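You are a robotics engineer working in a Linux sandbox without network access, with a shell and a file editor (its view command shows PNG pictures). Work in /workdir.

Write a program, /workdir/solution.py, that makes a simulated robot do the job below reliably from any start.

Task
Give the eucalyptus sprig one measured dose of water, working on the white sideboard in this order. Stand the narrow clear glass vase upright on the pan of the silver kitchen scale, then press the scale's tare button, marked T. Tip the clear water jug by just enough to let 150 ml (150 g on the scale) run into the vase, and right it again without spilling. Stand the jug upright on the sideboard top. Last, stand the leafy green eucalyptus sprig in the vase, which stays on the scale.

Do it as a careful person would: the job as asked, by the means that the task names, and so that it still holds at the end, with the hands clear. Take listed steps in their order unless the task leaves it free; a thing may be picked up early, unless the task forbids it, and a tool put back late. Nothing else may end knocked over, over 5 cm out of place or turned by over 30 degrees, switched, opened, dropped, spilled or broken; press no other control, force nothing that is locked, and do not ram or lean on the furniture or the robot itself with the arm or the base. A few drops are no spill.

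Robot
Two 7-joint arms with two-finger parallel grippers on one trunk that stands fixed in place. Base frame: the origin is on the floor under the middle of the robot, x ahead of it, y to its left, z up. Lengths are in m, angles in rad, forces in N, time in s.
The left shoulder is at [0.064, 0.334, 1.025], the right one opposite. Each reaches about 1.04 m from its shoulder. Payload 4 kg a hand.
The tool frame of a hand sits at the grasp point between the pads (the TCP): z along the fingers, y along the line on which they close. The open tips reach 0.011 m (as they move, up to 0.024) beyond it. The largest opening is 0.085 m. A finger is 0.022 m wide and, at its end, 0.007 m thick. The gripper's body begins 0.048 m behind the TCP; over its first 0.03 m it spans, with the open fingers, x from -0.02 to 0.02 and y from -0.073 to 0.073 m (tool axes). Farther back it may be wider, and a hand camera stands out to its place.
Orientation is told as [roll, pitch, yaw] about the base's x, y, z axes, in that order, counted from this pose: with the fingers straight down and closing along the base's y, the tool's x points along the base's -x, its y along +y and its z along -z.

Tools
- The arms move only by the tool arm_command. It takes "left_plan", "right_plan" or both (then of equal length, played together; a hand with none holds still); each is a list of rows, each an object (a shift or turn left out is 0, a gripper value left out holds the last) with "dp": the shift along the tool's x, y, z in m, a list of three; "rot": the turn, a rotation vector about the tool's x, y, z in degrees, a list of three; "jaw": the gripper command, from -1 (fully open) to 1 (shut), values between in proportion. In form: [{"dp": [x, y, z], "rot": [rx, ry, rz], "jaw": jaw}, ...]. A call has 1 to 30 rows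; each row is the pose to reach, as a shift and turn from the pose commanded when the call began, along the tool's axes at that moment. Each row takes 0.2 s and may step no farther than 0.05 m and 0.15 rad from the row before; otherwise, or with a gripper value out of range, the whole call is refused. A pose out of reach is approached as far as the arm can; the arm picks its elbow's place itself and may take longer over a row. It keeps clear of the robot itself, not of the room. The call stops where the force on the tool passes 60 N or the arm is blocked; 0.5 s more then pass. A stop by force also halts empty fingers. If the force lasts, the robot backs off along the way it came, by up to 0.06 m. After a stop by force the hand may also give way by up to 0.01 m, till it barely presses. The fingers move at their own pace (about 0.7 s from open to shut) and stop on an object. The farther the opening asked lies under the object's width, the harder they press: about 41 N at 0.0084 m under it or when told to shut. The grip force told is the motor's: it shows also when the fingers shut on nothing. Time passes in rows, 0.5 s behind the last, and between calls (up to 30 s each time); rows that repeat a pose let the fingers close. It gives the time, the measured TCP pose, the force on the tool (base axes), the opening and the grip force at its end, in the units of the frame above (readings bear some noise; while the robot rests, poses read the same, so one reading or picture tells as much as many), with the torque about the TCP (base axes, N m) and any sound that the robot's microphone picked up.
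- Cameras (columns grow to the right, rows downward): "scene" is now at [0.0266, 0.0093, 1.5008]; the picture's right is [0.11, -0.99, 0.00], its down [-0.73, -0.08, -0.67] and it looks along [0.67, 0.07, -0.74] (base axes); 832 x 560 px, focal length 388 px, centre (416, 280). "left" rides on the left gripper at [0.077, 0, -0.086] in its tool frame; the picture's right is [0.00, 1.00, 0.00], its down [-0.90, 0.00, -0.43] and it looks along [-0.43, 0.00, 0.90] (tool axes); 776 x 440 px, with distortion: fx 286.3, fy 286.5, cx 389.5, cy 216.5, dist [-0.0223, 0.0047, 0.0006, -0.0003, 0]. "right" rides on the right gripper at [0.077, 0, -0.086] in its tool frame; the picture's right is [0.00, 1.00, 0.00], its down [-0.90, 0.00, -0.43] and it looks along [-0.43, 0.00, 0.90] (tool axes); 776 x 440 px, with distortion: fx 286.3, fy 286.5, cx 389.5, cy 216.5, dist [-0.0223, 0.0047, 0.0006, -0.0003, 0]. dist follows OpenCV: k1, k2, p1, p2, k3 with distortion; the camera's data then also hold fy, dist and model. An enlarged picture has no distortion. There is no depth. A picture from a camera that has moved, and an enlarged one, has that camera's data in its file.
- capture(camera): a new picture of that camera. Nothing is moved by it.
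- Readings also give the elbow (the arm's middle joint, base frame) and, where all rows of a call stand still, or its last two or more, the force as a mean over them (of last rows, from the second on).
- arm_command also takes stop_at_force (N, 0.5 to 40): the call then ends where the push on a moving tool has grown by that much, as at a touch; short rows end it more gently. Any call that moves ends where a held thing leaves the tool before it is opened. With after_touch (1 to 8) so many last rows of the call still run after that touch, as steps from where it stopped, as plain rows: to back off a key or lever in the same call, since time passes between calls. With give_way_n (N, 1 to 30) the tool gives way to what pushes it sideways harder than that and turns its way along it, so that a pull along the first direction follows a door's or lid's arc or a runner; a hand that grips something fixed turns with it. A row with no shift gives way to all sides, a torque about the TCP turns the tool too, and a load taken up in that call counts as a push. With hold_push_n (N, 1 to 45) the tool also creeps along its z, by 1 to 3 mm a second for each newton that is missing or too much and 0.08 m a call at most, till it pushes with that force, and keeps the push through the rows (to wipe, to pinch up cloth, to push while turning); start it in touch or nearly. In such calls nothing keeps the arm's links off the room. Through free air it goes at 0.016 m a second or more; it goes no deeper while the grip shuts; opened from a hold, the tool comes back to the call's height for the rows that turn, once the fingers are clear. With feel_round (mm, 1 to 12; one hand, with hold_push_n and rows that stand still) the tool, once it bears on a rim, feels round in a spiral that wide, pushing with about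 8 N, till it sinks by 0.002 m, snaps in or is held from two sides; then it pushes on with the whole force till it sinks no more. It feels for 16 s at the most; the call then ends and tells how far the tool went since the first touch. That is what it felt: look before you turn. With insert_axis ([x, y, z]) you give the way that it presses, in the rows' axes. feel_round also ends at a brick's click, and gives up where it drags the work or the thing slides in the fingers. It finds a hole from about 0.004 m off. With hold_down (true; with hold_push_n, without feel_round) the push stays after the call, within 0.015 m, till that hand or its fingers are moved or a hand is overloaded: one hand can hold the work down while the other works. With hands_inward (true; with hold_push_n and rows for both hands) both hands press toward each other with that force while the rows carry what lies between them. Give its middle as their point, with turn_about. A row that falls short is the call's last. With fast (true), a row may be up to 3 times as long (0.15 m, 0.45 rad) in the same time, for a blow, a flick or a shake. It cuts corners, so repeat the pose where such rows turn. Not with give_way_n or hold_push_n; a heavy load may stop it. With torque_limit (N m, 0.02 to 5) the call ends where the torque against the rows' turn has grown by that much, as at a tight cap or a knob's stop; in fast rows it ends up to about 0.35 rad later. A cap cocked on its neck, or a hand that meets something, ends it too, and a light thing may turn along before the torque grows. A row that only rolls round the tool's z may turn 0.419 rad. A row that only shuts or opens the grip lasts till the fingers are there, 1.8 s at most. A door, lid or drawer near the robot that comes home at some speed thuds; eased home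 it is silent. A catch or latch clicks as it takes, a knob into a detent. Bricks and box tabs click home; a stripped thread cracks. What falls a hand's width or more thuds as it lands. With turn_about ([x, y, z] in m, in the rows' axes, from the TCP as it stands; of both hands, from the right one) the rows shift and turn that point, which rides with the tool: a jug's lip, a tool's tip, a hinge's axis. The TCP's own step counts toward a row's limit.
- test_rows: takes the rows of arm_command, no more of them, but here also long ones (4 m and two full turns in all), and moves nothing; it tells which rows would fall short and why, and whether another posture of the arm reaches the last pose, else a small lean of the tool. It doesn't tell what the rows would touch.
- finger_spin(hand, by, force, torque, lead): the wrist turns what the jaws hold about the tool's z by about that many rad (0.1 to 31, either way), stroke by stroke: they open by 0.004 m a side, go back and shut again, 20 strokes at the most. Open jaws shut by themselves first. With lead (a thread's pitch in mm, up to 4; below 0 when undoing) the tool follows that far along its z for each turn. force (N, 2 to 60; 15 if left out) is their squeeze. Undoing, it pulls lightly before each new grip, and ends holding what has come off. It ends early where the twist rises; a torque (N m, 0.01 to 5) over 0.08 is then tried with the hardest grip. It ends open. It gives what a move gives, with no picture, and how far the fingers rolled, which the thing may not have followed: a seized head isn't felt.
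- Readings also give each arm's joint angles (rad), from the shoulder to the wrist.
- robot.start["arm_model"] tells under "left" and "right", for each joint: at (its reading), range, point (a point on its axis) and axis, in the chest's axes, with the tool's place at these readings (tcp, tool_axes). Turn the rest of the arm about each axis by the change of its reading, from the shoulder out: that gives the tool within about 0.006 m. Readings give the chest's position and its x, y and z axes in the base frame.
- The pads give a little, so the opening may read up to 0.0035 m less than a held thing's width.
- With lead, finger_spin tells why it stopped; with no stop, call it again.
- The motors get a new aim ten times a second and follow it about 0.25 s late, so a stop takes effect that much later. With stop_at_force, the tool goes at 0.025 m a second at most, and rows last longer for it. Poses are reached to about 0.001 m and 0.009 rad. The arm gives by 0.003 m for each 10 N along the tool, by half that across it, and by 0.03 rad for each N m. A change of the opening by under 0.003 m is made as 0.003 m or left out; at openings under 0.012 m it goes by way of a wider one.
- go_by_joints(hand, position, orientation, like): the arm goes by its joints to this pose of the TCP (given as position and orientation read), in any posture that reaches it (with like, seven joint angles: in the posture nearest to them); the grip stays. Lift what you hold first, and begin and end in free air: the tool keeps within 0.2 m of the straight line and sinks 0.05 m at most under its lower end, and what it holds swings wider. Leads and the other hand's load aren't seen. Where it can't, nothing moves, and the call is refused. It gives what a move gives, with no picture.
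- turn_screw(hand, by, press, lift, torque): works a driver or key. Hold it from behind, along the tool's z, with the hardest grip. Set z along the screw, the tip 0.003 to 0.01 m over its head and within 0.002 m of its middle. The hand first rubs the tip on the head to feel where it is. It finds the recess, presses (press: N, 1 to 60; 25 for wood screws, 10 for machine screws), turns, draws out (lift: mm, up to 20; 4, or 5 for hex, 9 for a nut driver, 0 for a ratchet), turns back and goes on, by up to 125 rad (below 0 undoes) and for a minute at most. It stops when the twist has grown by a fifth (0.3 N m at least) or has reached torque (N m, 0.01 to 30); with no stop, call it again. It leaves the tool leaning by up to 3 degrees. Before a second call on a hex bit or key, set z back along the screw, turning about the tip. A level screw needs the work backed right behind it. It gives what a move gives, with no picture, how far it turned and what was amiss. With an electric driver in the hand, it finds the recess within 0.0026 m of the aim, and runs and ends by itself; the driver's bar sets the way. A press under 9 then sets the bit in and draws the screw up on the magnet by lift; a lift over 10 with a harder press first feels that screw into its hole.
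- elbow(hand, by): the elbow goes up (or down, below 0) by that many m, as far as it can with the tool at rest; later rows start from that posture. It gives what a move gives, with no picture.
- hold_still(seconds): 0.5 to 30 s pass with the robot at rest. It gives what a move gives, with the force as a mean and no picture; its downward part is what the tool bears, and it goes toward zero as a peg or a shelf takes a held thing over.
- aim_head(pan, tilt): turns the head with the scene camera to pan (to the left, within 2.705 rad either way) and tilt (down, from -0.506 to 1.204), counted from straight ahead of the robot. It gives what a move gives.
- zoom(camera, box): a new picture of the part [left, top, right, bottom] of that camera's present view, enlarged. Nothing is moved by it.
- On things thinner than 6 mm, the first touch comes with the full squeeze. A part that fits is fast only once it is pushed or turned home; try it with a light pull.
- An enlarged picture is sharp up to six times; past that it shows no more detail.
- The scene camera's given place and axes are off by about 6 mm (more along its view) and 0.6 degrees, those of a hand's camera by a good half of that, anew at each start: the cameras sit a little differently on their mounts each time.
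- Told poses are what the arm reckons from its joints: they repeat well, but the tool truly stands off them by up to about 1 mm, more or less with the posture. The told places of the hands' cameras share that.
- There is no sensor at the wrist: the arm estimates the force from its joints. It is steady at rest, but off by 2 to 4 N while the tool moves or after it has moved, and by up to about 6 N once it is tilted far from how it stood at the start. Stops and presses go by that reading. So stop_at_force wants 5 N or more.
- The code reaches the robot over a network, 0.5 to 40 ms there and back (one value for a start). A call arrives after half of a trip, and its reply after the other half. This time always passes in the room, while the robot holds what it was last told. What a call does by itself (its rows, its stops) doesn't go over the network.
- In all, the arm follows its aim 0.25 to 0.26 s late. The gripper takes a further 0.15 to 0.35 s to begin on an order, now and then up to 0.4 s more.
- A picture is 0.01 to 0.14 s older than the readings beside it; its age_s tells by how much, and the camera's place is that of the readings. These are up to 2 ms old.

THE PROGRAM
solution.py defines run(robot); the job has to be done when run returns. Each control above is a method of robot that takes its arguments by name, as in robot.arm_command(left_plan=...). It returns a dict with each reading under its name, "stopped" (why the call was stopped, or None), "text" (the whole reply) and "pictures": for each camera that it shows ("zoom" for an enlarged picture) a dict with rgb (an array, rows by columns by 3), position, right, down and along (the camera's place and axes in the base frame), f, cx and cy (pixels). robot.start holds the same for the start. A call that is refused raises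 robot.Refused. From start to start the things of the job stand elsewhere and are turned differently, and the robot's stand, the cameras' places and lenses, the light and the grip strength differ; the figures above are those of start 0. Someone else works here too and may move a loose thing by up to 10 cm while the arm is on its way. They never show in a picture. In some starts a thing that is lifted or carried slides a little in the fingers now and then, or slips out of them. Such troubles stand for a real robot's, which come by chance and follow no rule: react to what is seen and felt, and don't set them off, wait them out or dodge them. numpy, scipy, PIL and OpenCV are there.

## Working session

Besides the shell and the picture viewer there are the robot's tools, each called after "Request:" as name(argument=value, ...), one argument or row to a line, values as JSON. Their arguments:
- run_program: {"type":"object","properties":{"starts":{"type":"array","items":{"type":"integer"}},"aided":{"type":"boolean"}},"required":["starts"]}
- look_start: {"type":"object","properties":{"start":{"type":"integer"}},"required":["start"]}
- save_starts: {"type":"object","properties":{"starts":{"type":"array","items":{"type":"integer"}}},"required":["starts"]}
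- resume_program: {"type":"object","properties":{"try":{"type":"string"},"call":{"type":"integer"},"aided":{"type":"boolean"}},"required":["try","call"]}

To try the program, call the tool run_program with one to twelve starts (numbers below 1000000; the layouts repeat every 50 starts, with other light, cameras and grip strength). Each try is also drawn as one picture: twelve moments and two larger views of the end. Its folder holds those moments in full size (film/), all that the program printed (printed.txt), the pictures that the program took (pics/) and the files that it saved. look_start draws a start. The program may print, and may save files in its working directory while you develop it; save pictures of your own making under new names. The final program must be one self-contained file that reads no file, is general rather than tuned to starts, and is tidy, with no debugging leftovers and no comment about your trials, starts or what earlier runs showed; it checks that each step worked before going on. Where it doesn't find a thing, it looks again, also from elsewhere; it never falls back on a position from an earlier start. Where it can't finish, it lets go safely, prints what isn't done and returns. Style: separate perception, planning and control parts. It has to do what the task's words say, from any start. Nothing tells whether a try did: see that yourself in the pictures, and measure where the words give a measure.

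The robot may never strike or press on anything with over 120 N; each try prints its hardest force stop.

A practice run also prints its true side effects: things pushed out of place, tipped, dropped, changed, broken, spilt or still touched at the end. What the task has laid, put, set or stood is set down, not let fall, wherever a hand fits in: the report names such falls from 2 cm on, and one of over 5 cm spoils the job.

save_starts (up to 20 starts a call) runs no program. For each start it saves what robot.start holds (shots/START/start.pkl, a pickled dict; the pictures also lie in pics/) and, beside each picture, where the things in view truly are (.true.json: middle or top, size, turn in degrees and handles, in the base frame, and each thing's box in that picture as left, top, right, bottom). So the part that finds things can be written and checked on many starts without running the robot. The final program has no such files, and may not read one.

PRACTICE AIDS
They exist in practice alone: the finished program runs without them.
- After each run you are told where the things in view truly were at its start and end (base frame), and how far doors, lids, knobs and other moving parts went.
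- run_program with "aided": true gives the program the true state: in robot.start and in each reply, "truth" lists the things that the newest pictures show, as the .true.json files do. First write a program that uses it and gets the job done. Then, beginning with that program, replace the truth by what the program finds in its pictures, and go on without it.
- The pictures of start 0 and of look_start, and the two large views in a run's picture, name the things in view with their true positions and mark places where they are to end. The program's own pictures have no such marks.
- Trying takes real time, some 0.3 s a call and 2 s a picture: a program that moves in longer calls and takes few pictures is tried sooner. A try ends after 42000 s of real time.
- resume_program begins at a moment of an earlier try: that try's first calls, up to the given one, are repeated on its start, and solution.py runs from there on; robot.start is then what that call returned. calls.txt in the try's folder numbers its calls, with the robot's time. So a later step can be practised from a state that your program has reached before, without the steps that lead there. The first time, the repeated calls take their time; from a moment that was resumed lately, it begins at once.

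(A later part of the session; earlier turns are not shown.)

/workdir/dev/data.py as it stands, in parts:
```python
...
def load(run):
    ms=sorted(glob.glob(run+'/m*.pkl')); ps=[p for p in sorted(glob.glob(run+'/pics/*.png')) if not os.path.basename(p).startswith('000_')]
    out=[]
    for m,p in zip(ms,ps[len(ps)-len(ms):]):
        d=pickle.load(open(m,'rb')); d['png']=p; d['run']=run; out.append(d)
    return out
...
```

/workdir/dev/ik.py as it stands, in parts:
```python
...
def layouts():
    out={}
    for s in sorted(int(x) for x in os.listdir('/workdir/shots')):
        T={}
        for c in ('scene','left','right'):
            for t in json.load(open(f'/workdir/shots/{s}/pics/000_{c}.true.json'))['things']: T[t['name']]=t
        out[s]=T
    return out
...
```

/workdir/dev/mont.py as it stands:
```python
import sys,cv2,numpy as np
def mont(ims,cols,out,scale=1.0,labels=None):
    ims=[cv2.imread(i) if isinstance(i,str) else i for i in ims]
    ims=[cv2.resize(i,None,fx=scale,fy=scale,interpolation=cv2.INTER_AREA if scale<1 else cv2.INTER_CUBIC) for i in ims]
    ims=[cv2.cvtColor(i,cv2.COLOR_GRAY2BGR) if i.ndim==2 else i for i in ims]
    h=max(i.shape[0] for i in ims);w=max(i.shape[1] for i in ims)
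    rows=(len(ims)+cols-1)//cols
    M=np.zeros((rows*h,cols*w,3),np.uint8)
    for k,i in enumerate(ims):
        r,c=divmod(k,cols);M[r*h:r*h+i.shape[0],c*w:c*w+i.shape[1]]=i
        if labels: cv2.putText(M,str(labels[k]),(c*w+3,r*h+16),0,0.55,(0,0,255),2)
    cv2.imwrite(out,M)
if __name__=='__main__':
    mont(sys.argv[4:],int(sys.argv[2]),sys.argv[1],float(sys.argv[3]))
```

```bash
cd /workdir && cat src/1_perception.py
```

```text
# ======================================================================================
# Perception: fitting outlines to pictures
# ======================================================================================

def camera_pose(picture):
    pose = make_pose(picture["position"])
    pose[:3, :3] = np.column_stack([picture["right"], picture["down"], picture["along"]])
    return pose


class View:
    """An enlarged picture of what lies round a point. Pixels are complex: column + i row."""

    def __init__(self, picture, point, correction=(0, 0, 0)):
        self.pose = camera_pose(picture) @ make_pose(correction)
        self.focus = picture["f"]
        self.centre = complex(picture["cx"] - 0.5, picture["cy"] - 0.5)
        self.scale = self.focus / place(inverse(self.pose), point)[2]
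        self.colours = np.log(picture["rgb"].astype(np.float32) + 10)
        self.light = self.colours @ np.float32([0.3, 0.4, 0.3])
        self.green = self.colours @ np.float32([-0.5, 1.0, -0.5])

    def project(self, points):
        x, y, z = np.moveaxis((points - origin_of(self.pose)) @ self.pose[:3, :3], -1, 0)
        return self.centre + self.focus * (x + 1j * y) / np.maximum(z, 0.01)

    def shows(self, pixels):
        rows, columns = self.light.shape
        across, down = pixels.real / columns, pixels.imag / rows
        return (np.abs(across - 0.5) < 0.5) & (np.abs(down - 0.5) < 0.5)

    def blurred(self, layer, width):
        return cv2.GaussianBlur(layer, (0, 0), float(np.clip(width * self.scale, 0.6, 15)))

    def across(self, strokes, reach):
        """The pixel in the middle of each stroke, and a step from there to its left."""
        ends = self.project(strokes)
        along = ends[..., 1::2] - ends[..., 0::2]
        depth = np.maximum((strokes[..., ::2, :] - origin_of(self.pose)) @ self.pose[:3, 2], 0.01)
        step = -1j * np.maximum(reach * self.focus / depth, 2) * along / (np.abs(along) + 1e-9)
        return ends[..., 0::2] + along / 2, step


def sample(layer, pixels):
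    return cv2.remap(layer, pixels.real.astype(np.float32), pixels.imag.astype(np.float32),
                     cv2.INTER_LINEAR, borderMode=cv2.BORDER_REPLICATE)


def strokes_along(corners, parts=1):
    """A line through the corners as short strokes: start, end, start, end and so on."""
    corners = np.asarray(corners, float)
    points = np.linspace(corners[:-1], corners[1:], parts + 1, axis=1)
    return np.stack([points[:, :-1], points[:, 1:]], 2).reshape(-1, 3)


def ring(middle, radius, parts):
    return strokes_along(middle + radius * toward(np.linspace(0, 360, parts + 1)))


def evidence(contrast, usual):
    """Mean support, 1 at the most, that the contrasts along an outline give."""
    return (contrast / (np.abs(contrast) + usual)).mean(-1)


def dark_line(view, strokes, reach):
    """Rates poses by how well the strokes lie on a thin dark line."""
    layer = view.blurred(view.light, reach / 3)

    def rate(poses):
        middle, step = view.across(place(poses, strokes), reach)
        beside = np.minimum(sample(layer, middle + step), sample(layer, middle - step))
        return evidence(np.maximum(beside - sample(layer, middle), 0), 0.15)
    return rate


def edge(view, layer, strokes, reach, usual):
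    """Rates poses by how much higher the layer is to the left of the strokes."""
    layer = view.blurred(layer, reach)

    def rate(poses):
        middle, step = view.across(place(poses, strokes), reach)
        return evidence(sample(layer, middle + step) - sample(layer, middle - step), usual)
    return rate


def together(*rates):
    return lambda poses: sum(rate(poses) for rate in rates) / len(rates)


def best_of(rate, poses, count=1):
    ratings = [rate(part) for part in np.array_split(poses, len(poses) // 2000 + 1)]
    return poses[np.argsort(-np.concatenate(ratings))[:count]].squeeze()


def refine(rate, pose, shift, turn, pivot=(0, 0, 0)):
    """The best pose within about this shift and turn along its own axes, and its rating."""
    chance = np.random.default_rng(0)
    middle, spread = np.zeros(6), np.eye(6)
    for _ in range(10):
        changes = middle + chance.normal(size=(300, 6)) @ np.linalg.cholesky(spread).T
        poses = (pose @ make_pose(pivot + changes[:, :3] * shift, changes[:, 3:] * turn)
                 @ make_pose(-np.asarray(pivot)))
        ratings = rate(poses)
        best = np.argsort(0.001 * length(changes) ** 2 - ratings)[:30]
        middle = changes[best].mean(0)
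        spread = 0.25 * spread + 0.75 * np.cov(changes[best].T)
    return poses[best[0]], ratings[best[0]]


# ======================================================================================
# Perception: the things
# ======================================================================================

GRAIN = 0.01                    # of the map of the other things on the top


def box(middle, size):
    """The eight corners of a box."""
    return middle + lattice(*[(-0.5, 0.5)] * 3) * size


def filled(corners, step):
    """Points all through the upright box round these corners."""
    return lattice(*map(np.arange, corners.min(0), corners.max(0) + step / 2, [step] * 3))


def slides_about(pivot, *axes):
    """Ways to sit in the fingers: each mix of shifts along x, y, z and turns about the pivot."""
    mixes = lattice(*axes)
    return make_pose(pivot + mixes[:, :3], mixes[:, 3:]) @ make_pose(-pivot)


class Shape:
    """How a thing is found: first by a mark that looks alike at any turn, then as a whole."""
    name = None
    level = TOP                 # height of its origin
    mark = np.zeros(3)
    bounds = None               # what a close look has to show
    turns = make_pose(turn=np.arange(0, 360, 6)[:, None] * Z)
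    candidates = 40             # so many places of the mark are tried at every turn
    nudges = make_pose()[None]  # tried on the best of them
    reaches = (0.006, 0.003)    # how far beside the outline each round of the search looks
    least = 0.33                # rating under which the thing counts as not seen
    held_bounds = None          # what a look has to show while it is in the hand

    def rate_mark(self, view, reach):
        raise NotImplementedError

    def rate(self, view, reach):
        raise NotImplementedError

    def find(self, view, region):
        """The pose of the thing if its mark is over this level region, else None."""
        turns = make_pose(self.mark) @ self.turns @ make_pose(-self.mark)
        spots = filled(region, 0.004) - self.mark * (X + Y)
        for reach in self.reaches:
            likely = best_of(self.rate_mark(view, reach), make_pose(spots), self.candidates)
            rate = self.rate(view, reach)
            pose = best_of(rate, (likely[:, None] @ turns).reshape(-1, 4, 4))
            pose = best_of(rate, pose @ self.nudges)
            pose, rating = refine(rate, pose, reach / 2, 3 * Z * (len(turns) > 1), self.mark)
            spots = filled(box(place(pose, self.mark) - self.mark, 0.012), 0.001)
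        self.rating = rating
        return moved(pose, (region[0, 2] - pose[2, 3]) * Z) if rating > self.least else None

    def find_held(self, view, guess):
        """The pose of the thing, which may have slid and turned in the fingers, else None."""
        raise NotImplementedError


class Vase(Shape):
    """Clear glass hardly shows, but its rim is a dark line; from close by, so is its floor's."""
    name = "vase"
    mark = (VASE_HEIGHT - 0.001) * Z
    bounds = box(mark, (0.09, 0.09, 0))
    held_bounds = box(VASE_HOLD * Z, (0.09, 0.09, VASE_HEIGHT))
    turns = make_pose()[None]
    slides = [slides_about(VASE_HOLD * Z, np.arange(-0.021, 0.022, 0.003), [0],
                           np.arange(-0.036, 0.007, 0.003), [0], tilts, [0])
              for tilts in np.arange(-34, 35, 2).reshape(-1, 5)]

    def rate_mark(self, view, reach):
        return dark_line(view, ring(self.mark, VASE_RIM, 24), reach)

    def rate(self, view, reach):
        return dark_line(view, ring(self.mark, VASE_RIM, 48), reach)

    def find_held(self, view, guess):
        floor = ring(VASE_FLOOR * Z, VASE_BORE, 32)
        rough, fine = (together(self.rate(view, reach), dark_line(view, floor, reach))
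                       for reach in (0.004, 0.003))
        fits = [refine(fine, best_of(rough, guess @ slides), 0.002, 3 * Y, self.mark)
                for slides in self.slides]
        pose, rating = max(fits, key=lambda fit: fit[1])
        self.rating = rating
        return pose if rating > 0.2 else None


class Jug(Shape):
    """Found by its rim; the spout tells where the handle is."""
    name = "jug"
    mark = (JUG_HEIGHT - 0.001) * Z
    bounds = held_bounds = box(mark, (0.13, 0.13, 0))
    least = 0.38
    slides = slides_about(HANDLE, *[(-0.004, 0, 0.004)] * 2, np.arange(-0.024, 0.009, 0.004),
                          (-6, 0, 6), np.arange(-20, 21, 1.5), (-5, -2.5, 0, 2.5, 5))

    def rate_mark(self, view, reach):
        return dark_line(view, ring(self.mark, JUG_RIM, 24), reach)

    def rate(self, view, reach):
        angles = np.linspace(-180, 180, 61)
        radii = JUG_RIM - (LIP[0] + JUG_RIM) * np.exp(-(angles / SPOUT_SPREAD) ** 2)
        return dark_line(view, strokes_along(self.mark - radii[:, None] * toward(angles)), reach)

    def find_held(self, view, guess):
        for starts in (guess[None], guess @ self.slides):
            pose = best_of(self.rate(view, 0.009), starts)
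            for reach in (0.007, 0.003):
                pose, rating = refine(self.rate(view, reach), pose, reach / 2, 400 * reach, HANDLE)
            if rating > 0.52:
                break
        self.rating = rating
        return pose if rating > 0.8 * self.least else None


class Scale(Shape):
    """Found by its black button and the green display beside it."""
    name = "scale"
    level = PAN
    mark = BUTTON * (1, 1, 0.2)
    bounds = box(DISPLAY - 0.017 * Y, (0.03, 0.1, 0))
    candidates = 150
    reaches = (0.005,)
    least = 0.47

    def rate_mark(self, view, reach):
        return edge(view, -view.light, ring(self.mark, BUTTON_RADIUS, 12), reach / 3, 0.4)

    def rate_display(self, view, reach):
        frame = strokes_along(box(DISPLAY, DISPLAY_SIZE)[[0, 4, 6, 2, 0]], 8)
        return edge(view, view.green, frame, reach / 4, 0.04)

    def rate(self, view, reach):
        return together(self.rate_mark(view, reach), self.rate_display(view, reach))


class Sprig(Shape):
    """Found by its green leaves and dark stem, lying on either face."""
    name = "sprig"
    level = SPRIG_LEVEL
    mark = -2 * LEAF_SPACING * X
    bounds = box(-0.086 * X, (0.28, 0.07, 0))
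    held_bounds = STEM
    turns = np.vstack([Shape.turns, Shape.turns @ make_pose(turn=180 * X)])
    candidates = 600
    nudges = make_pose(filled(box(0, (0.06, 0.016, 0)), 0.002)[:, None],
                       np.arange(-5, 6)[:, None] * Z).reshape(-1, 4, 4)
    reaches = (0.004,)
    least = 0.38

    def rate_mark(self, view, reach):
        green = view.blurred(view.green, reach)
        beside = ring(self.mark, 0.05, 6)[::2]
        return lambda poses: np.median(
            sample(green, view.project(place(poses, [self.mark])))
            - sample(green, view.project(place(poses, beside))), axis=-1)

    def rate(self, view, reach):
        outline = strokes_along(LEAVES, 2)
        return together(edge(view, view.green, outline, reach, 0.08),
                        edge(view, -view.light, outline, reach, 0.4),
                        dark_line(view, strokes_along(STEM, 5), 1.5 * reach))

    def find_held(self, view, guess):
        stem = dark_line(view, strokes_along(STEM, 20), 0.007)
        beyond = dark_line(view, strokes_along([STEM[0], 1.25 * STEM[0] - STEM[1] / 4], 5), 0.007)
        pose = best_of(stem, guess @ make_pose(turn=np.arange(-35, 35, 0.4)[:, None] * Y))
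        pose, rating = refine(lambda poses: stem(poses) - beyond(poses) / 8, pose, 0.008 * X, Y)
        self.rating = rating
        return pose if rating > 0.55 else None


VASE, JUG, SCALE, SPRIG = Vase(), Jug(), Scale(), Sprig()


def find_pads(view, tool):
    """The shift, along the camera's axes, that puts the open fingers where the view shows them."""
    sides = np.array([[(11, 43.5, -26.5), (11, 43.5, 8)], [(8, 42.5, 11), (-8, 42.5, 11)],
                      [(-11, 42.5, 7), (-11, 42.5, -26.5)], [(11, 49, -26.5), (11, 44, -26.5)]])
    pad = np.vstack([strokes_along(side / 1000, 7) for side in sides])
    pads = np.vstack([pad, pad[::-1] * (1, -1, 1)])
    shifts = make_pose(filled(box(0, 0.024), 0.002))
    seen = best_of(edge(view, -view.light, pads, 0.001, 0.2), tool @ shifts)
    seen, rating = refine(edge(view, -view.light, pads, 0.0004, 0.2), seen, 0.0015, 0)
    return (origin_of(tool) - origin_of(seen)) @ view.pose[:3, :3] * (rating > 0.55)


def find_wall(views):
    """The x of the wall, from the dark gap behind the sideboard."""
    gap_line = strokes_along([-0.3 * Y, 0.3 * Y], 40)
    trials = lattice(np.arange(0.85, 1.25, 0.003), [0], [TOP], np.arange(-3, 3.1, 0.5))
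    poses = make_pose(trials[:, :3], trials[:, 3:] * Z)
    return best_of(together(*(dark_line(view, gap_line, 0.012) for view in views)), poses)[0, 3]


def find_clutter(views, region):
    """Points of the dark or coloured things on the top: what no view shows to be white."""
    spots = filled(region, GRAIN)
    points = spots[:, None] + np.arange(0.025, 0.36, GRAIN)[:, None] * Z
    solid, witnesses = np.ones(points.shape[:2], bool), np.zeros(points.shape[:2])
    for view in views:
        top = view.project(spots)
        tint = view.colours - np.median(sample(view.colours, top[view.shows(top)][None]), 1)
        shade = tint.mean(-1)
        marked = np.uint8((shade < -0.6) | (length(tint - shade[..., None]) > 0.15))
        marked = cv2.dilate(cv2.erode(marked, np.ones((4, 4))), np.ones((13, 13)))
        pixels = view.project(points)
        solid &= (sample(marked, pixels) > 0) | ~view.shows(pixels)
        witnesses += view.shows(pixels)
    solid &= witnesses > 1
    solid &= solid[:, :4].any(1, keepdims=True)
    return points[np.logical_or.accumulate(solid[:, ::-1], 1)[:, ::-1]]


# ======================================================================================
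# Perception: the display
# ======================================================================================

DOT = 0.000275                  # size of a pixel of the straightened display
CELL = (40, 55)                 # width and height of a digit's cell in these pixels
UNIT = 62                       # width of the " g" behind the digits
LINE = 65                       # height of the text, down to the tail of the g
SIGNS = "0123456789-"
FONT = """
|  .::.     ..     ....    ..:.      ...  .::::.   ....   ......   ....    ..:.          |
| :++++.  .+++    :++++:  :++++:    .++:  ++++++  .++++: .++++++. :+::+:  :+++#:         |
|.++ .++ .+:++   .++. ++..++  ++.   +++: .+:      ++. ::      :+ .+:  :+..++..++         |
|.#:  ++. . ++    ..  :+. .   ++.  :+.+: .+: .   .+:         .+: .+:  :+..#:  :#.        |
|.#:  :#.   ++       .++    .:+:  .+..+: .+++++. .+::+:.     ++   :+::+: .#:  :#:        |
|.#:  :#.   ++      .++.    +#+.  +: .+: .++::++..++::++    :+.   .++++.  ++::+#:        |
|.#:  :#.   ++     .++.     ..++.:+. .+:      :#:.#:  :#.   ++   .+:  :+. .+++:#:    ++++|
|.#:  +#.   ++    .++.    ..  :#:++++++++ .   :#:.+:  :#:  .+:   :+:  .+:     :#.    ++++|
| ++..++    ++.   ++.    .#+..+#:....:+:..#+..+#. ++. ++.  :+.   .+:  :+. ++ .++         |
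| :#+#+. .++##++..##++++: +####+     .+:  +####:  .+++#:   ++.    ++++++  :####:         |
|  .::.   .::::...::::::.  .::.       ..   .::.    .::.    ..      .::.    .::.          |
"""


def sign_cells(view, scale):
    """The ink of each sign before the unit, with a margin; none if the text is partly hidden."""
    scale, _ = refine(SCALE.rate_display(view, 0.003), scale, 0.002, Z, DISPLAY)
    rows, columns = DOT * np.mgrid[-40:41, -103:104][..., None]
    face = sample(view.blurred(view.light, DOT),
                  view.project(place(scale, DISPLAY - rows * X - columns * Y)))
    darkest, paper = np.percentile(face, (2, 70))
    ink = np.clip((paper - face) / max(paper - darkest, 0.2), 0, 1).astype(np.float32)
    left, top, width, height = cv2.boundingRect(cv2.medianBlur(np.uint8(ink > 0.5), 5))
    if not 45 < height < 78 or abs(2 * left + width - ink.shape[1]) > 14:
        return []
    text = cv2.resize(ink[top:top + height, left:left + width], (width * LINE // height, LINE))
    ends = range(text.shape[1] - UNIT, 10, -CELL[0])[::-1]
    text = np.pad(text, ((6, 0), (CELL[0] + 7, 0)))
    return [text[:CELL[1] + 8, end:end + CELL[0] + 14] for end in ends]


def read_display(view, scale):
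    """The grams that the display shows, or None."""
    shades = [[" .:+#".find(mark) for mark in line.strip("|")] for line in FONT.strip().split("\n")]
    signs = [cv2.resize(sign, CELL) for sign in np.hsplit(np.float32(shades), len(SIGNS))]
    text = ""
    for cell in sign_cells(view, scale):
        likeness = [cv2.matchTemplate(cell, sign, cv2.TM_CCOEFF_NORMED).max() for sign in signs]
        text += SIGNS[np.argmax(likeness)] if max(likeness) > 0.8 else "?"
    return int(text) if text.removeprefix("-").isdigit() else None


# ======================================================================================
# Perception: looking
# ======================================================================================

class Camera:
    """Takes enlarged pictures. It rides on a hand, or else stays where the picture was taken."""

    def __init__(self, robot, name, picture, hand=None):
        self.robot, self.name, self.hand = robot, name, hand
        self.focus, self.centre = picture["f"], np.array([picture["cx"], picture["cy"]])
        self.size = np.array(picture["rgb"].shape[1::-1])
        self.mount = inverse(hand.pose if hand else np.eye(4)) @ camera_pose(picture)
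        self.correction = np.zeros(3)   # of its told place, along its own axes
        self.dazzled = np.median(picture["rgb"]) > 250

    @property
    def pose(self):
        return self.hand.pose @ self.mount if self.hand else self.mount

    def look(self, points, margin):
        """A view of the points and a margin round them; None if their middle is out of sight."""
        middle = points.mean(0)
        local = place(inverse(self.pose), np.vstack([middle, points]))
        pixels = self.centre + self.focus * local[:, :2] / np.maximum(local[:, 2:], 0.01)
        if self.dazzled or not np.all((pixels[0] > 0) & (pixels[0] < self.size)):
            return None
        spare = margin * self.focus / local[0, 2]
        low, high = np.clip([pixels.min(0) - spare, pixels.max(0) + spare], 0, self.size)
        half = self.size / 2 * max(((high - low) / self.size).max(), 1 / 8)
        aim = np.clip((low + high) / 2, half, self.size - half)
        frame = np.rint([aim - half, aim + half]).astype(int).ravel().tolist()
        picture = self.robot.zoom(camera=self.name, box=frame)["pictures"]["zoom"]
        return View(picture, middle, self.correction)


class Sight:
    """Keeps the world up to date with the head's camera and those of the hands."""

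    def __init__(self, robot, left, right):
        robot.aim_head(pan=0.05, tilt=0.68)
        self.head = Camera(robot, "scene", robot.capture(camera="scene")["pictures"]["scene"])
        self.left, self.right = left.camera, right.camera
        self.world = World(NEAREST_THING, {})

    def cameras(self, first):
        return dict.fromkeys([first, self.head, self.right, self.left])

    def wide_views(self, *cameras):
        return [camera.look(place(camera.pose, [Z]), 2) for camera in cameras if not camera.dazzled]

    def survey(self, other_views=()):
        """Find everything anew. The hands must be out of the way, with the fingers open."""
        world = self.world
        for camera in (self.left, self.right):
            tool, camera.correction = camera.hand.pose, np.zeros(3)
            view = camera.look(place(tool, box(-0.008 * Z, (0.022, 0.1, 0.04))), 0.012)
            if view:
                camera.correction = find_pads(view, tool)
        views = [*self.wide_views(self.head, self.left, self.right), *other_views]
        if len(views) < 3:
            raise Trouble("the top is seen from too few sides")
        overview = self.head.look(box(AHEAD + 0.05 * Z, (0.3, 1.0, 0.1)), 0)
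        world.wall = find_wall([overview] if overview else views)
        self.find_things(overview)
        top = box((world.wall - DEPTH / 2) * X + TOP * Z, (DEPTH - 0.02, 1.4, 0))
        points = find_clutter(views, top)
        known = np.vstack([place(world[SPRIG], LEAVES), origin_of(world[VASE]),
                           origin_of(world[JUG]), place(world[SCALE], DISPLAY)])
        world.clutter = KDTree(points[KDTree(known[:, :2]).query(points[:, :2])[0] > 0.075])

    def find_things(self, overview):
        """Find the things of the job, and set the head's camera right by those of the hands."""
        eyes = {SCALE: self.right, VASE: self.right, JUG: self.left, SPRIG: self.left}
        offsets = []
        for shape, camera in eyes.items():
            self.world.poses[shape] = self.search(shape, overview)
            rough, fine = (self.glance(shape, eye, 0.04) for eye in (self.head, camera))
            if rough is not None and fine is not None:
                offsets.append(place(fine, shape.mark) - place(rough, shape.mark))
                self.world.poses[shape] = fine
        if offsets:
            self.head.correction += np.mean(offsets, 0) @ self.head.pose[:3, :3]
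        for shape, camera in eyes.items():
            self.locate(shape, camera)

    def search(self, shape, overview):
        """Look for a thing all over the top; failing that, part by part and from elsewhere."""
        middle = (self.world.wall - DEPTH / 2 - 0.03) * X + shape.level * Z
        found = overview and shape.find(overview, box(middle, (DEPTH, 1.3, 0)))
        for camera, y in itertools.product(self.cameras(self.head), (0.0, 0.35, -0.35)):
            if found is None:
                part = box(middle + y * Y, (DEPTH, 0.5, 0))
                view = camera.look(part + shape.mark[2] * Z, 0.05)
                found = view and shape.find(view, part)
        if found is None:
            raise Trouble(f"the {shape.name} is nowhere to be seen")
        return found

    def glance(self, shape, camera, reach):
        """The thing's pose if this camera sees it within reach of where it was, else None."""
        pose = self.world[shape]
        sight_line = origin_of(camera.pose) - place(pose, shape.mark)
        if sight_line[2] < 0.2 * length(sight_line):
            return None
        view = camera.look(place(pose, shape.bounds), reach)
        middle = place(pose, shape.mark) * (X + Y) + shape.level * Z
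        if shape is not SCALE and self.world.gap_to_scale(middle[None])[0] == 0:
            middle += (PAN - TOP) * Z
        found = view and shape.find(view, box(middle, 2 * reach * (X + Y)))
        if found is None:
            return None
        most_of_it = place(found, 0.75 * shape.bounds + 0.25 * shape.mark)
        return found if view.shows(view.project(most_of_it)).all() else None

    def locate(self, shape, camera):
        """Find a thing again; if it is not where it was, go on till two looks agree."""
        for slack in (1, 1, 1, 2, 3, 4):
            for camera, reach in itertools.product(self.cameras(camera), (0.03, 0.14)):
                found = self.glance(shape, camera, reach)
                if found is not None:
                    break
            else:
                break
            before, self.world.poses[shape] = self.world[shape], found
            if near(before, found, 0.003 * slack, 3 * slack):
                return
        raise Trouble(f"the {shape.name} is not to be seen where it was")

    def unmoved(self, shape, camera):
        """Whether some camera shows the thing still where it was."""
        looks = (self.glance(shape, eye, 0.02) for eye in self.cameras(camera))
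        return any(pose is not None and near(pose, self.world[shape], 0.01, 7) for pose in looks)

    def refresh(self, shape):
        """Follow a thing if it has been moved; an arm may well hide it."""
        if not self.unmoved(shape, self.head):
            with contextlib.suppress(Trouble):
                self.locate(shape, self.head)

    def check_grip(self, hand):
        """See how the hand's load sits in its fingers now; tell its pose, or None if unseen."""
        shape, guess = hand.load, hand.pose @ hand.grip
        for camera in (self.right, self.head):
            view = camera.look(place(guess, shape.held_bounds), 0.05)
            found = view and shape.find_held(view, guess)
            if found is not None:
                hand.grip = inverse(hand.pose) @ found
                return found
        return None

    def held(self, hand):
        """The pose of the hand's load, which has to be in sight."""
        found = self.check_grip(hand)
        if found is None:
            raise Trouble(f"the {hand.load.name} is not to be seen in the hand")
        return found

    def weight(self):
        """The grams on the scale's display, or None."""
        for camera in (self.right, self.head):
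            scale = self.world[SCALE]
            view = camera.look(place(scale, SCALE.bounds), 0.02)
            grams = view and read_display(view, scale)
            if grams is not None:
                return grams
        return None
```

```bash
cd /workdir && cat dev/layouts.py dev/topview.py dev/t_plan.py dev/t_side.py dev/build.sh dev/xbuild.sh dev/trace.py dev/edit.py; ls; ls dev | head -100
```

```text
# builds dev/layouts.pkl: truth and the perceived wall + clutter of each layout that has been run
exec(open('/workdir/dev/data.py').read())
def truth_of(s):
    T={}
    for k in range(s,300,50):
        for f in glob.glob(f'/workdir/shots/{k}/**/*.true.json',recursive=True):
            j=json.load(open(f)); j=j if isinstance(j,list) else j.get('things',j)
            for t in j: T.setdefault(t['name'],t)
    return T
def picture(f):
    p={k:np.array(v) if isinstance(v,list) else v for k,v in json.load(open(f)).items()}; p['rgb']=cv2.imread(f[:-4]+'png')[...,::-1].copy(); return p
def views_of(s):
    for run in sorted([r for k in range(s,200,50) for r in glob.glob(f'/workdir/runs/0*_start{k}')],reverse=True):
        fs=sorted(glob.glob(run+'/pics/*_zoom.json'))[:7]; ps=[picture(f) for f in fs]
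        wide=[i for i,p in enumerate(ps) if p['f']<420 and abs(p['cx']-p['rgb'].shape[1]/2)<12 and abs(p['cy']-p['rgb'].shape[0]/2)<12]
        if len(wide)==3 and ps[wide[0]]['rgb'].shape[0]==560: return run,[View(ps[i],place(camera_pose(ps[i]),Z)) for i in wide],View(ps[wide[-1]+1],AHEAD)
if __name__=='__main__':
    out={}
    for s in range(40):
        T=truth_of(s); v=views_of(s)
        if not v or any(n not in T for n in ('glass vase','kitchen scale pan','water jug','eucalyptus sprig')): print(s,'missing',v and v[0],list(T)); continue
        run,views,over=v; wall=find_wall([over]); poses={sh.name:true_pose(T,sh.name) for sh in (VASE,JUG,SCALE,SPRIG)}
        P=find_clutter(views,box((wall-DEPTH/2)*X+TOP*Z,(DEPTH-.02,1.4,0)))
        known=np.vstack([place(poses['sprig'],LEAVES),origin_of(poses['vase']),origin_of(poses['jug']),place(poses['scale'],DISPLAY)])
        P=P[KDTree(known[:,:2]).query(P[:,:2])[0]>.075]
        sb=T.get('sideboard top',{}); out[s]=dict(wall=wall,poses=poses,clutter=P,sb=sb.get('top'),T=T)
        print(s,'wall %.3f'%wall,sb.get('top'),sb.get('size'),'jug',poses['jug'][:2,3].round(2),'sprig mid',T['eucalyptus sprig']['centre'][:2],'grip',poses['sprig'][:2,3].round(2),round(yaw_of(poses['sprig'])))
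    pickle.dump(out,open('/workdir/dev/layouts.pkl','wb'))
    print({n:(t.get('centre') or t.get('top'),t.get('size')) for n,t in out[35]['T'].items()})
def all_views():
    for run in sorted(glob.glob('/workdir/runs/0[23]*_start*')):
        fs=sorted(glob.glob(run+'/pics/*_zoom.json'))[:7]; ps=[picture(f) for f in fs]
        wide=[i for i,p in enumerate(ps) if p['f']<420 and abs(p['cx']-p['rgb'].shape[1]/2)<12 and abs(p['cy']-p['rgb'].shape[0]/2)<12]
        if len(wide)==3 and ps[wide[0]]['rgb'].shape[0]==560: yield run,int(run.split('start')[-1])%50,[View(ps[i],place(camera_pose(ps[i]),Z)) for i in wide],View(ps[wide[-1]+1],AHEAD)
def topview(w,sb=None,extra=(),label=''):
    S=600; im=np.full((400,660,3),255,np.uint8); px=lambda p:(int((0.62-p[1])*S),int((1.15-p[0])*S))
    if sb: cv2.rectangle(im,px((sb[0]+.214,sb[1]+.62)),px((sb[0]-.214,sb[1]-.62)),(0,0,0),1)
    P=w.clutter.data
    for p in P[np.argsort(P[:,2])]: h=(p[2]-TOP)/.36; cv2.circle(im,px(p),3,(int(255*(1-h)),int(200*(1-h)),int(255*h)),-1)
    cv2.line(im,px((w.wall,.6)),px((w.wall,-.6)),(0,0,255),1)
    cv2.circle(im,px(w[JUG][:3,3]),int(.06*S),(200,0,0),2); cv2.line(im,px(w[JUG][:3,3]),px(place(w[JUG],HANDLE)),(200,0,0),2)
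    cv2.circle(im,px(w[VASE][:3,3]),int(.042*S),(100,100,0),2)
    cv2.polylines(im,[np.array([px(p) for p in place(w[SCALE],box(SCALE_MIDDLE,SCALE_SIZE)[[0,4,6,2]])])],True,(90,90,90),1)
    for k,s in enumerate([*extra,w[SPRIG]]):
        for pts in (LEAVES,STEM): cv2.polylines(im,[np.array([px(p) for p in place(s,pts)])],False,(0,150,0) if k==len(extra) else (0,140,255) if k==0 else (200,0,200),2)
    cv2.putText(im,label,(5,392),0,.6,(0,0,0),2)
    return im
exec(open('/workdir/dev/data.py').read())
L,R=Arm(_st,'left'),Arm(_st,'right')
def world_of(s):
    T={}
    for f in glob.glob(f'/workdir/shots/{s}/**/*.true.json',recursive=True):
        j=json.load(open(f)); j=j if isinstance(j,list) else j.get('things',j)
        for t in j: T[t['name']]=t
    if len([n for n in ('glass vase','kitchen scale pan','water jug','eucalyptus sprig') if n in T])<4: return None
    sb=T['sideboard top']['top'] if 'sideboard top' in T else [.812,-.2,.82]
    P=np.vstack([filled(box(np.array([sb[0]-.01,sb[1]-.35,.97]),(.28,.4,.3)),.01),filled(box(np.array([sb[0]+.098,sb[1]+.01,.91]),(.06,.06,.15)),.01)])
    return World(sb[0]+.23,{sh:true_pose(T,sh.name) for sh in (VASE,JUG,SCALE,SPRIG)},KDTree(P))
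for s in map(int,sys.argv[1:]):
    w=world_of(s)
    if w is None: print(s,'no truth'); continue
    t=time.time(); o=[f'{s} jug {w[JUG][:2,3].round(2)} {yaw_of(w[JUG]):.0f}']
    def ch(name,A,plans,now,without,op):
        p=A.choose(plans,now,w.space((),without),hand_balls(op)); o.append(f'{name}:'+('NONE' if p is None else f'{p.cost:.1f}')); return p
    p=ch('vase',R,vase_plans(w),REST,VASE,WIDE); w.poses[VASE]=make_pose(w.pan_spot())
    p=ch('tare',R,tare_plans(w),p.posture,None,0); p=ch('watch',R,watch_plans(w),p.posture,None,WIDE)
    now=REST
    for i in range(7):
        p=L.choose(pour_plans(w,w[JUG]),now,w.space((),JUG),hand_balls(HANDLE_OPENING))
        if p: o.append(f'pour:{p.cost:.1f}'); break
        p=L.choose(slide_plans(w),now,w.space((),JUG),hand_balls(HANDLE_OPENING)) if w[JUG][0,3]>.83 else None
        if p: w.poses[JUG]=p['slid']@inverse(p['grip'])@w[JUG]; o.append(f'slide{w[JUG][:2,3].round(2)}')
        else:
            spot=np.minimum(origin_of(w[JUG]),(.8,9,9)); cs={y:L.choose(pour_plans(w,make_pose(spot,y*Z)),now,w.space((),JUG),hand_balls(HANDLE_OPENING)) for y in (70,85,100,115)}
            want=min(cs,key=lambda y:(cs[y].cost if cs[y] else 99)+abs(wrapped(y-yaw_of(w[JUG])))/60)
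            p=L.choose(turn_plans(w,want),now,w.space((),JUG),hand_balls(RIM_OPENING))
            if not p: o.append('STUCK'); break
            w.poses[JUG]=p['turned']@inverse(p['grip'])@w[JUG]; o.append(f'turn{yaw_of(w[JUG]):.0f}')
        now=p.posture
    if p:
        q=ch('rest',L,jug_rest_plans(w,p['upright']),p.posture,JUG,HANDLE_OPENING)
        if q: w.poses[JUG]=q['down']@inverse(holding(np.eye(4),SAG)); o.append(f'{w[JUG][:2,3].round(2)} {yaw_of(w[JUG]):.0f}')
    p=ch('sprig',L,sprig_plans(w),now,None,SPRIG_OPENING)
    if p: o.append('lean%.0f'%(180-tilt_of(p['grip']))); ch('insert',L,insert_plans(w,inverse(p['grip'])@w[SPRIG]),p.posture,None,SPRIG_OPENING)
    print(*o,f'{time.time()-t:.0f}s',flush=True)
__name__='x'; exec(open('/workdir/dev/layouts.py').read())
import collections,re,inspect
LY=pickle.load(open('dev/layouts.pkl','rb')); E=collections.defaultdict(list)
src=open('src/1_perception.py').read(); src=src[src.index('def find_clutter'):src.index('# =====',src.index('def find_clutter'))]
F={}
for sh,ti in ((-.6,.15),(-.6,.08),(-.25,.08),(-.25,.1),(-.18,.07)):
    g=dict(globals()); exec(src.replace('-0.6',str(sh)).replace('0.15',str(ti)),g); F[sh,ti]=g['find_clutter']
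for run,s,views,over in all_views():
    if s not in LY or not LY[s]['sb'] or not os.path.exists(run+'/log.txt'): continue
    m=re.search(r'survey wall \S+ \[(.*?)\] \[(.*?)\] \[(.*?)\]',open(run+'/log.txt').read())
    if not m: continue
    sb=LY[s]['sb']; E['wall0'].append(find_wall([over])-sb[0]-.222)
    for v,c in zip([*views,over],[*m.groups(),m.group(1)]): v.pose=v.pose@make_pose(np.array(c.split(),float)/1000)
    E['wall over'].append(find_wall([over])-sb[0]-.222); wall=find_wall(views); E['wall views'].append(wall-sb[0]-.222); E['wall hands'].append(find_wall(views[1:])-sb[0]-.222)
    poses=LY[s]['poses']; lo=place(poses['sprig'],-.075*X)[1]
    line=strokes_along([(wall-DEPTH+.02,0,TOP),(wall-.02,0,TOP)],40); tr=lattice([0],np.arange(lo,.7,.002),[0]); v=views[0]
    r=edge(v,v.light,line,.005,.01)(make_pose(tr)); E['side'].append(tr[r.argmax(),1]-sb[1]-.65); E['side r'].append(r.max())
    known=np.vstack([place(poses['sprig'],LEAVES),origin_of(poses['vase']),origin_of(poses['jug']),place(poses['scale'],DISPLAY)])
    for k,f in F.items():
        P=f(views,box((wall-DEPTH/2)*X+TOP*Z,(DEPTH-.02,1.4,0))); P=P[KDTree(known[:,:2]).query(P[:,:2])[0]>.075]
        t=(P[:,1]>sb[1]+.45)&(P[:,1]<sb[1]+.67)&(P[:,0]>sb[0]+.08)
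        E[k,'timer'].append(t.sum()/1000); E[k,'timer h'].append(P[t,2].max()-TOP if t.any() else 0); E[k,'phantom'].append(((P[:,1]>sb[1]+.12)&~t).sum()/1000); E[k,'right'].append((P[:,1]<sb[1]+.12).sum()/1000)
for k,e in E.items(): e=np.array(e)*1000; print(k,len(e),np.percentile(e,[0,10,50,90,100]).round())
cd /workdir; if [ "$1" = final ]; then cat src/[0-9]*.py | grep -v "self.rating = rating" > solution.py; else cat src/[0-9]*.py dev/wrap.py dev/trace.py > solution.py; fi; python3 -c "import runpy; runpy.run_path('solution.py')"; wc -l solution.py
cd /workdir; cat src/[0-9]*.py dev/wrap.py dev/resume.py $1 dev/trace.py > solution.py; python3 -c "import runpy; runpy.run_path('solution.py')"
# ---- dev only
_run=run
def _f(p): return 'None' if p is None else f"{(origin_of(p)*1000).round().astype(int).tolist()} y{heading_of(p[:3,0]):.0f} t{tilt_of(p):.1f}"
def run(robot):
    robot=Rec(robot); W=lambda t:(robot.log.write(t+'\n'),robot.log.flush())
    def wrap(cls,name,before=None,after=None):
        f=getattr(cls,name)
        def g(self,*a,**k):
            if before: before(self,*a,**k)
            try: r=f(self,*a,**k)
            except Exception as e:
                if not hasattr(e,'seen'): W(f'!! {name}: {e!r}')
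                e.seen=1; raise
            if after: after(r,self,*a,**k)
            return r
        setattr(cls,name,g)
    tag=lambda t:setattr(robot,'tag',t)
    for n in ('look_round stand_vase tare ready_jug turn_jug slide_jug lift_jug let_water_run pour stand_jug stand_sprig watch let_go').split():
        if hasattr(Job,n): wrap(Job,n,(lambda n:lambda s,*a,**k:W(f'## {n} call {robot.n}'))(n))
    wrap(Sight,'glance',lambda s,sh,c,r:tag(sh.name),lambda r,s,sh,c,re:W(f'  > glance {sh.name} {c.name} {re} {_f(r)} r={getattr(sh,"rating",0):.2f}'))
    def cg(r,s,h):
        if r is None: return W(f'  > held {h.load.name} None r={getattr(h.load,"rating",0):.2f}')
        x=f' lip-mouth {((place(r,LIP)-s.world.mouth())*1000).round()} tip {tipping_of(r):.1f} inhand {(place(POURING_GRIP@h.grip,HANDLE)*1000-HANDLE*1000).round()} {turn_of(POURING_GRIP@h.grip).round(1)}' if h.load is JUG else f' end-mouth {((place(r,STEM[0])-s.world.mouth())*1000).round()} inhand {(origin_of(h.grip)*1000).round()} {(place(h.grip,STEM[0])*1000).round()}' if h.load is SPRIG else f' inhand {(origin_of(h.grip)*1000).round()}'
        W(f'  > held {h.load.name} {_f(r)} r={getattr(h.load,"rating",0):.2f}'+x)
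    wrap(Sight,'check_grip',lambda s,h:tag('held'),cg)
    wrap(Sight,'weight',lambda s:tag('weight'),lambda r,s:W(f'  > weight {r} t={robot.st["time"]}'))
    wrap(Sight,'survey',lambda s,*a:tag('survey'),lambda r,s,*a:W(f'  > survey wall {s.world.wall:.3f} '+' '.join(str((c.correction*1000).round(1)) for c in (s.head,s.left,s.right))))
    wrap(Job,'best',None,lambda r,s,*a,**k:W(f'  > plan {r and (list(r.poses)[-2:],round(float(r.cost),1),r.posture.round(2).tolist())}'))
    wrap(Job,'tip_by',lambda s,a,sh=0:W(f'  > tip_by {a:.2f} {np.round(sh,3)}'))
    _run(robot)
def sub(path, *pairs):
    p='/workdir/src/'+path; s=open(p).read()
    for a,b in zip(pairs[::2],pairs[1::2]):
        assert s.count(a)==1, (s.count(a), a)
        s=s.replace(a,b)
    open(p,'w').write(s)
def block(path, start, end, new):
    """replace from start marker up to (not incl.) end marker"""
    p='/workdir/src/'+path; s=open(p).read()
    assert s.count(start)==1,(s.count(start),start)
    i=s.index(start); j=len(s) if end is None else s.index(end,i+len(start))
    open(p,'w').write(s[:i]+new+s[j:])
dev
pics
runs
shots
solution.py
src
start0
audit.py
base.py
build.sh
collect.py
data.py
edit.py
final_035.py
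fitpour.py
font.py
heldvase.py
ik.py
layouts.pkl
layouts.py
mk_font.py
mont.py
moves.py
pourlog.py
ratings.py
rect.py
resume.py
show.py
simpour.py
sprigs.py
sum.py
t1.py
t_find.py
t_heldvase.py
t_plan.py
t_read.py
t_side.py
t_w.py
tagged.py
topview.py
trace.py
v
vaselog.py
wrap.py
xbuild.sh
```

```bash
cd /workdir && cat dev/data.py dev/resume.py dev/wrap.py; ls runs | tail -14; ls runs/035_start39 runs/035_start39/film; python3 - <<'E'
import pickle
LY=pickle.load(open('/workdir/dev/layouts.pkl','rb'))
print(sorted(LY))
for n,t in LY[35]['T'].items(): print(n,{k:v for k,v in t.items() if k not in('box','name')})
E
```

```text
import sys,glob,pickle,json,os,time
sys.path.insert(0,'/workdir/dev')
for f in sorted(glob.glob('/workdir/src/[0-4]*.py')): exec(compile(open(f).read(),f,'exec'))
exec(open('/workdir/dev/wrap.py').read())
from mont import mont
def load(run):
    ms=sorted(glob.glob(run+'/m*.pkl')); ps=[p for p in sorted(glob.glob(run+'/pics/*.png')) if not os.path.basename(p).startswith('000_')]
    out=[]
    for m,p in zip(ms,ps[len(ps)-len(ms):]):
        d=pickle.load(open(m,'rb')); d['png']=p; d['run']=run; out.append(d)
    return out
def pic(d):
    p=dict(d['pic']); p['rgb']=cv2.imread(d['png'])[...,::-1].copy(); return p
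RUNS=sorted(glob.glob('/workdir/runs/012_*')+glob.glob('/workdir/runs/013_*'))
def pick(camera,kind,tag,runs=None):
    return [d for r in (runs or RUNS) for d in load(r) if (d['camera'],d['kind'],d['tag'])==(camera,kind,tag)]
def undist(p):
    p=dict(p)
    if p.get('dist') is not None:
        K=np.array([[p['f'],0,p['cx']-.5],[0,p['fy'],p['cy']-.5],[0,0,1]]); K2=K.copy(); K2[1,1]=p['f']
        p['rgb']=cv2.undistort(p['rgb'],K,np.array(p['dist'],float),None,K2); p['dist']=None
    return p
def toolpose(st,side):
    return make_pose(st[side+'_position'],Rotation.from_euler('xyz',st[side+'_orientation']).as_rotvec(degrees=True))@make_pose(turn=180*Y)
def pads(tip=.011,back=-.0265,half=.0425,w=.011):
    out=[]
    for s in (-1,1):
        a=[strokes_along(np.array(c)*(1,s,1),n) for c,n in (([(w,half+.001,back),(w,half+.001,tip-.003)],8),([(w-.003,half,tip),(.003-w,half,tip)],8),([(-w,half,tip-.004),(-w,half,back)],8),([(w,half+.0065,back),(w,half+.0015,back)],4))]
        a=np.vstack(a); out.append(a if s>0 else a[::-1])
    return np.vstack(out)
_st=pickle.load(open('/workdir/shots/0/start.pkl','rb'))
MOUNT={s:inverse(toolpose(_st,s))@camera_pose(_st['pictures'][s]) for s in('left','right')}
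_c={}
def corr(run,side):
    if side=='scene': return np.zeros(3)
    if (run,side) not in _c:
        d=pick(side,'capture','rest',[run])[0]; p=undist(pic(d)); T=camera_pose(p)@inverse(MOUNT[side]); v=View(p,origin_of(T)); g=np.arange(-.012,.0121,.002)
        b=best_of(edge(v,-v.light,pads(),.001,.2),T@make_pose(lattice(g,g,g))); b,r=refine(edge(v,-v.light,pads(),.0004,.2),b,.0015,0)
        _c[run,side]=(origin_of(T)-origin_of(b))@v.pose[:3,:3]
    return _c[run,side]
def view(d,point): return View(undist(pic(d)),point,corr(d['run'],d['camera']))
def rectify(v,pose,xr,yr,res=.00025,grid=.01):
    a=np.arange(xr[0],xr[1],res); b=np.arange(yr[1],yr[0],-res)
    P=place(pose,np.stack([*np.meshgrid(a,b),np.zeros((len(b),len(a)))],-1).reshape(-1,3)).reshape(len(b),len(a),3)
    im=np.clip(np.exp(sample(v.colours,v.project(P)))-10,0,255).astype(np.uint8)[...,::-1].copy()
    if grid:
        for x in np.arange(np.ceil(xr[0]/grid),xr[1]/grid):
            U=int(round((x*grid-xr[0])/res))
            if x%2==0: cv2.putText(im,'%d'%round(x*grid*1000),(U-10,12),0,0.4,(0,0,255),1)
            for y in np.arange(np.ceil(yr[0]/grid),yr[1]/grid):
                V=int(round((yr[1]-y*grid)/res)); cv2.circle(im,(U,V),1,(0,0,255) if (x%5==0 or y%5==0) else (255,0,0),-1)
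                if y%2==0: cv2.putText(im,'%d'%round(y*grid*1000),(0,V+4),0,0.4,(0,0,255),1)
    return im
def draw(v,*sets):
    im=np.clip(np.exp(v.colours)-10,0,255).astype(np.uint8)[...,::-1].copy()
    for P,c in zip(sets,[(0,0,255),(0,200,0),(255,0,0),(0,200,255)]):
        for u in v.project(P): cv2.circle(im,(int(u.real*8),int(u.imag*8)),10,c,-1,cv2.LINE_AA,3)
    return im
# ---- dev only: build a Job at a resumed moment
def resumed(robot, wall):
    robot.start['pictures']={s:robot.capture(camera=s)['pictures'][s] for s in('left','right')}
    job=Job(robot); w=job.world; w.wall=wall; w.clutter=KDTree([[3,3,3.]])
    for sh in (VASE,JUG,SCALE,SPRIG):
        try: w.poses[sh]=true_pose(robot.truth,sh.name)
        except KeyError: print('no',sh.name)
    return job
# ---- dev only
import pickle as _pk, time as _tm, json as _js
class Rec:
    def __init__(s, robot):
        s._r=robot; s.start=dict(robot.start); s.Refused=robot.Refused; s.n=0; s.st=dict(robot.start); s.log=open('log.txt','w'); s.tag=''
        if 'arm_model' not in s.start: s.start['arm_model']=_pk.load(open('/workdir/shots/0/start.pkl','rb'))['arm_model']
        s.truth={}
    def __getattr__(s,name):
        def call(**kw):
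            t=_tm.time()
            try: d=getattr(s._r,name)(**kw)
            except s.Refused as e:
                s.log.write(f'REFUSED {name} {e} {str(kw)[:300]}\n'); s.log.flush(); raise
            s.n+=1; s.st.update(d)
            for th in d.get('truth') or []: s.truth[th['name']]=th
            if d.get('pictures'):
                p=dict(list(d['pictures'].values())[0]); p.pop('rgb')
                _pk.dump({'pic':p,'camera':kw.get('camera'),'kind':name,'truth':dict(s.truth),'tag':s.tag,'st':{k:v for k,v in s.st.items() if k not in('pictures','text','truth','arm_model')}},open('m%03d.pkl'%(s.n+1),'wb'))
                s.log.write(f"{s.n} {name} {kw} {s.tag} real {_tm.time()-t:.1f}\n")
            else:
                h='right' if 'right_plan' in kw or kw.get('hand')=='right' else 'left'
                o={k:(len(v) if k.endswith('plan') else v) for k,v in kw.items() if k not in('position','orientation','like')}
                like=np.round(kw['like'],2).tolist() if 'like' in kw else ''
                s.log.write(f"{s.n} t={d['time']} {name} {o} p={d[h+'_position']} q={np.round(d[h+'_joint angles'],2).tolist()} {like} w={d[h+'_gripper_width']} g={d[h+'_gripper_force']} F={d[h+'_force']} {[l for l in d['text'].split(chr(10)) if 'heard' in l] or ''} {d['stopped'] or ''} real {_tm.time()-t:.1f}\n")
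                if s.truth: s.log.write('      '+' | '.join(f"{n.split()[-1]} {s.truth[n]['centre']} y{s.truth[n]['yaw']} t{s.truth[n]['tilt']}" for n in ('glass vase','water jug','eucalyptus sprig') if n in s.truth)+'\n')
            s.log.flush()
            return d
        return call
def true_pose(T,what):
    if what=='vase': t=T['glass vase']; return make_pose(np.array(t['centre'])-.08*Z)
    if what=='scale': t=T['kitchen scale pan']; return make_pose(t['top'],(t['yaw']+90)*Z)
    if what=='jug': t=T['water jug']; return make_pose(np.array(t['centre'])-.105*Z-.0235*toward(t['yaw']),t['yaw']*Z)
    if what=='sprig': t=T['eucalyptus sprig']; return make_pose(np.array(t['centre'])-.001*Z,t['yaw']*Z)@make_pose((.0624,.006,0),12*Z)@make_pose((.026,.002,0))
034_start15
034_start22
034_start26
034_start27
035_start30
035_start31
035_start32
035_start33
035_start34
035_start35
035_start36
035_start37
035_start38
035_start39
runs/035_start39:
calls.txt
film
film.png
pics
printed.txt
solution.py

runs/035_start39/film:
00_0s.png
01_18s.png
02_45s.png
03_63s.png
04_87s.png
05_105s.png
06_132s.png
07_156s.png
08_194s.png
09_227s.png
10_284s.png
11_322s.png
[1, 2, 3, 4, 5, 7, 8, 9, 10, 11, 12, 13, 15, 16, 17, 18, 19, 20, 22, 23, 24, 25, 26, 27, 28, 29, 30, 31, 32, 33, 34, 35, 36, 37, 38, 39]
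glass vase {'centre': [0.812, -0.213, 0.9], 'size': [0.085, 0.085, 0.16], 'yaw': -65.0, 'tilt': 0, 'foot_top_z': [0.82, 0.98]}
kitchen scale pan {'top': [0.869, -0.03, 0.838], 'size': [0.146, 0.14], 'yaw': -90.0}
kitchen scale tare button {'centre': [0.765, -0.085, 0.839], 'handles': [[0.765, -0.085, 0.841]], 'moves': 'slides', 'axis': [0.0, 0.0, -1.0], 'now': -0.0, 'shut_open': [0.0, 0.002]}
water jug {'centre': [0.867, 0.19, 0.925], 'size': [0.175, 0.119, 0.21], 'yaw': 180.0, 'tilt': 0, 'foot_top_z': [0.82, 1.03], 'handles': [[0.787, 0.19, 0.954]]}
sideboard top {'top': [0.862, -0.15, 0.82], 'size': [1.24, 0.428], 'yaw': -90.0}
eucalyptus sprig {'centre': [0.861, 0.371, 0.828], 'size': [0.273, 0.083, 0.016], 'yaw': 26.0, 'tilt': 0, 'foot_top_z': [0.819, 0.836]}
```

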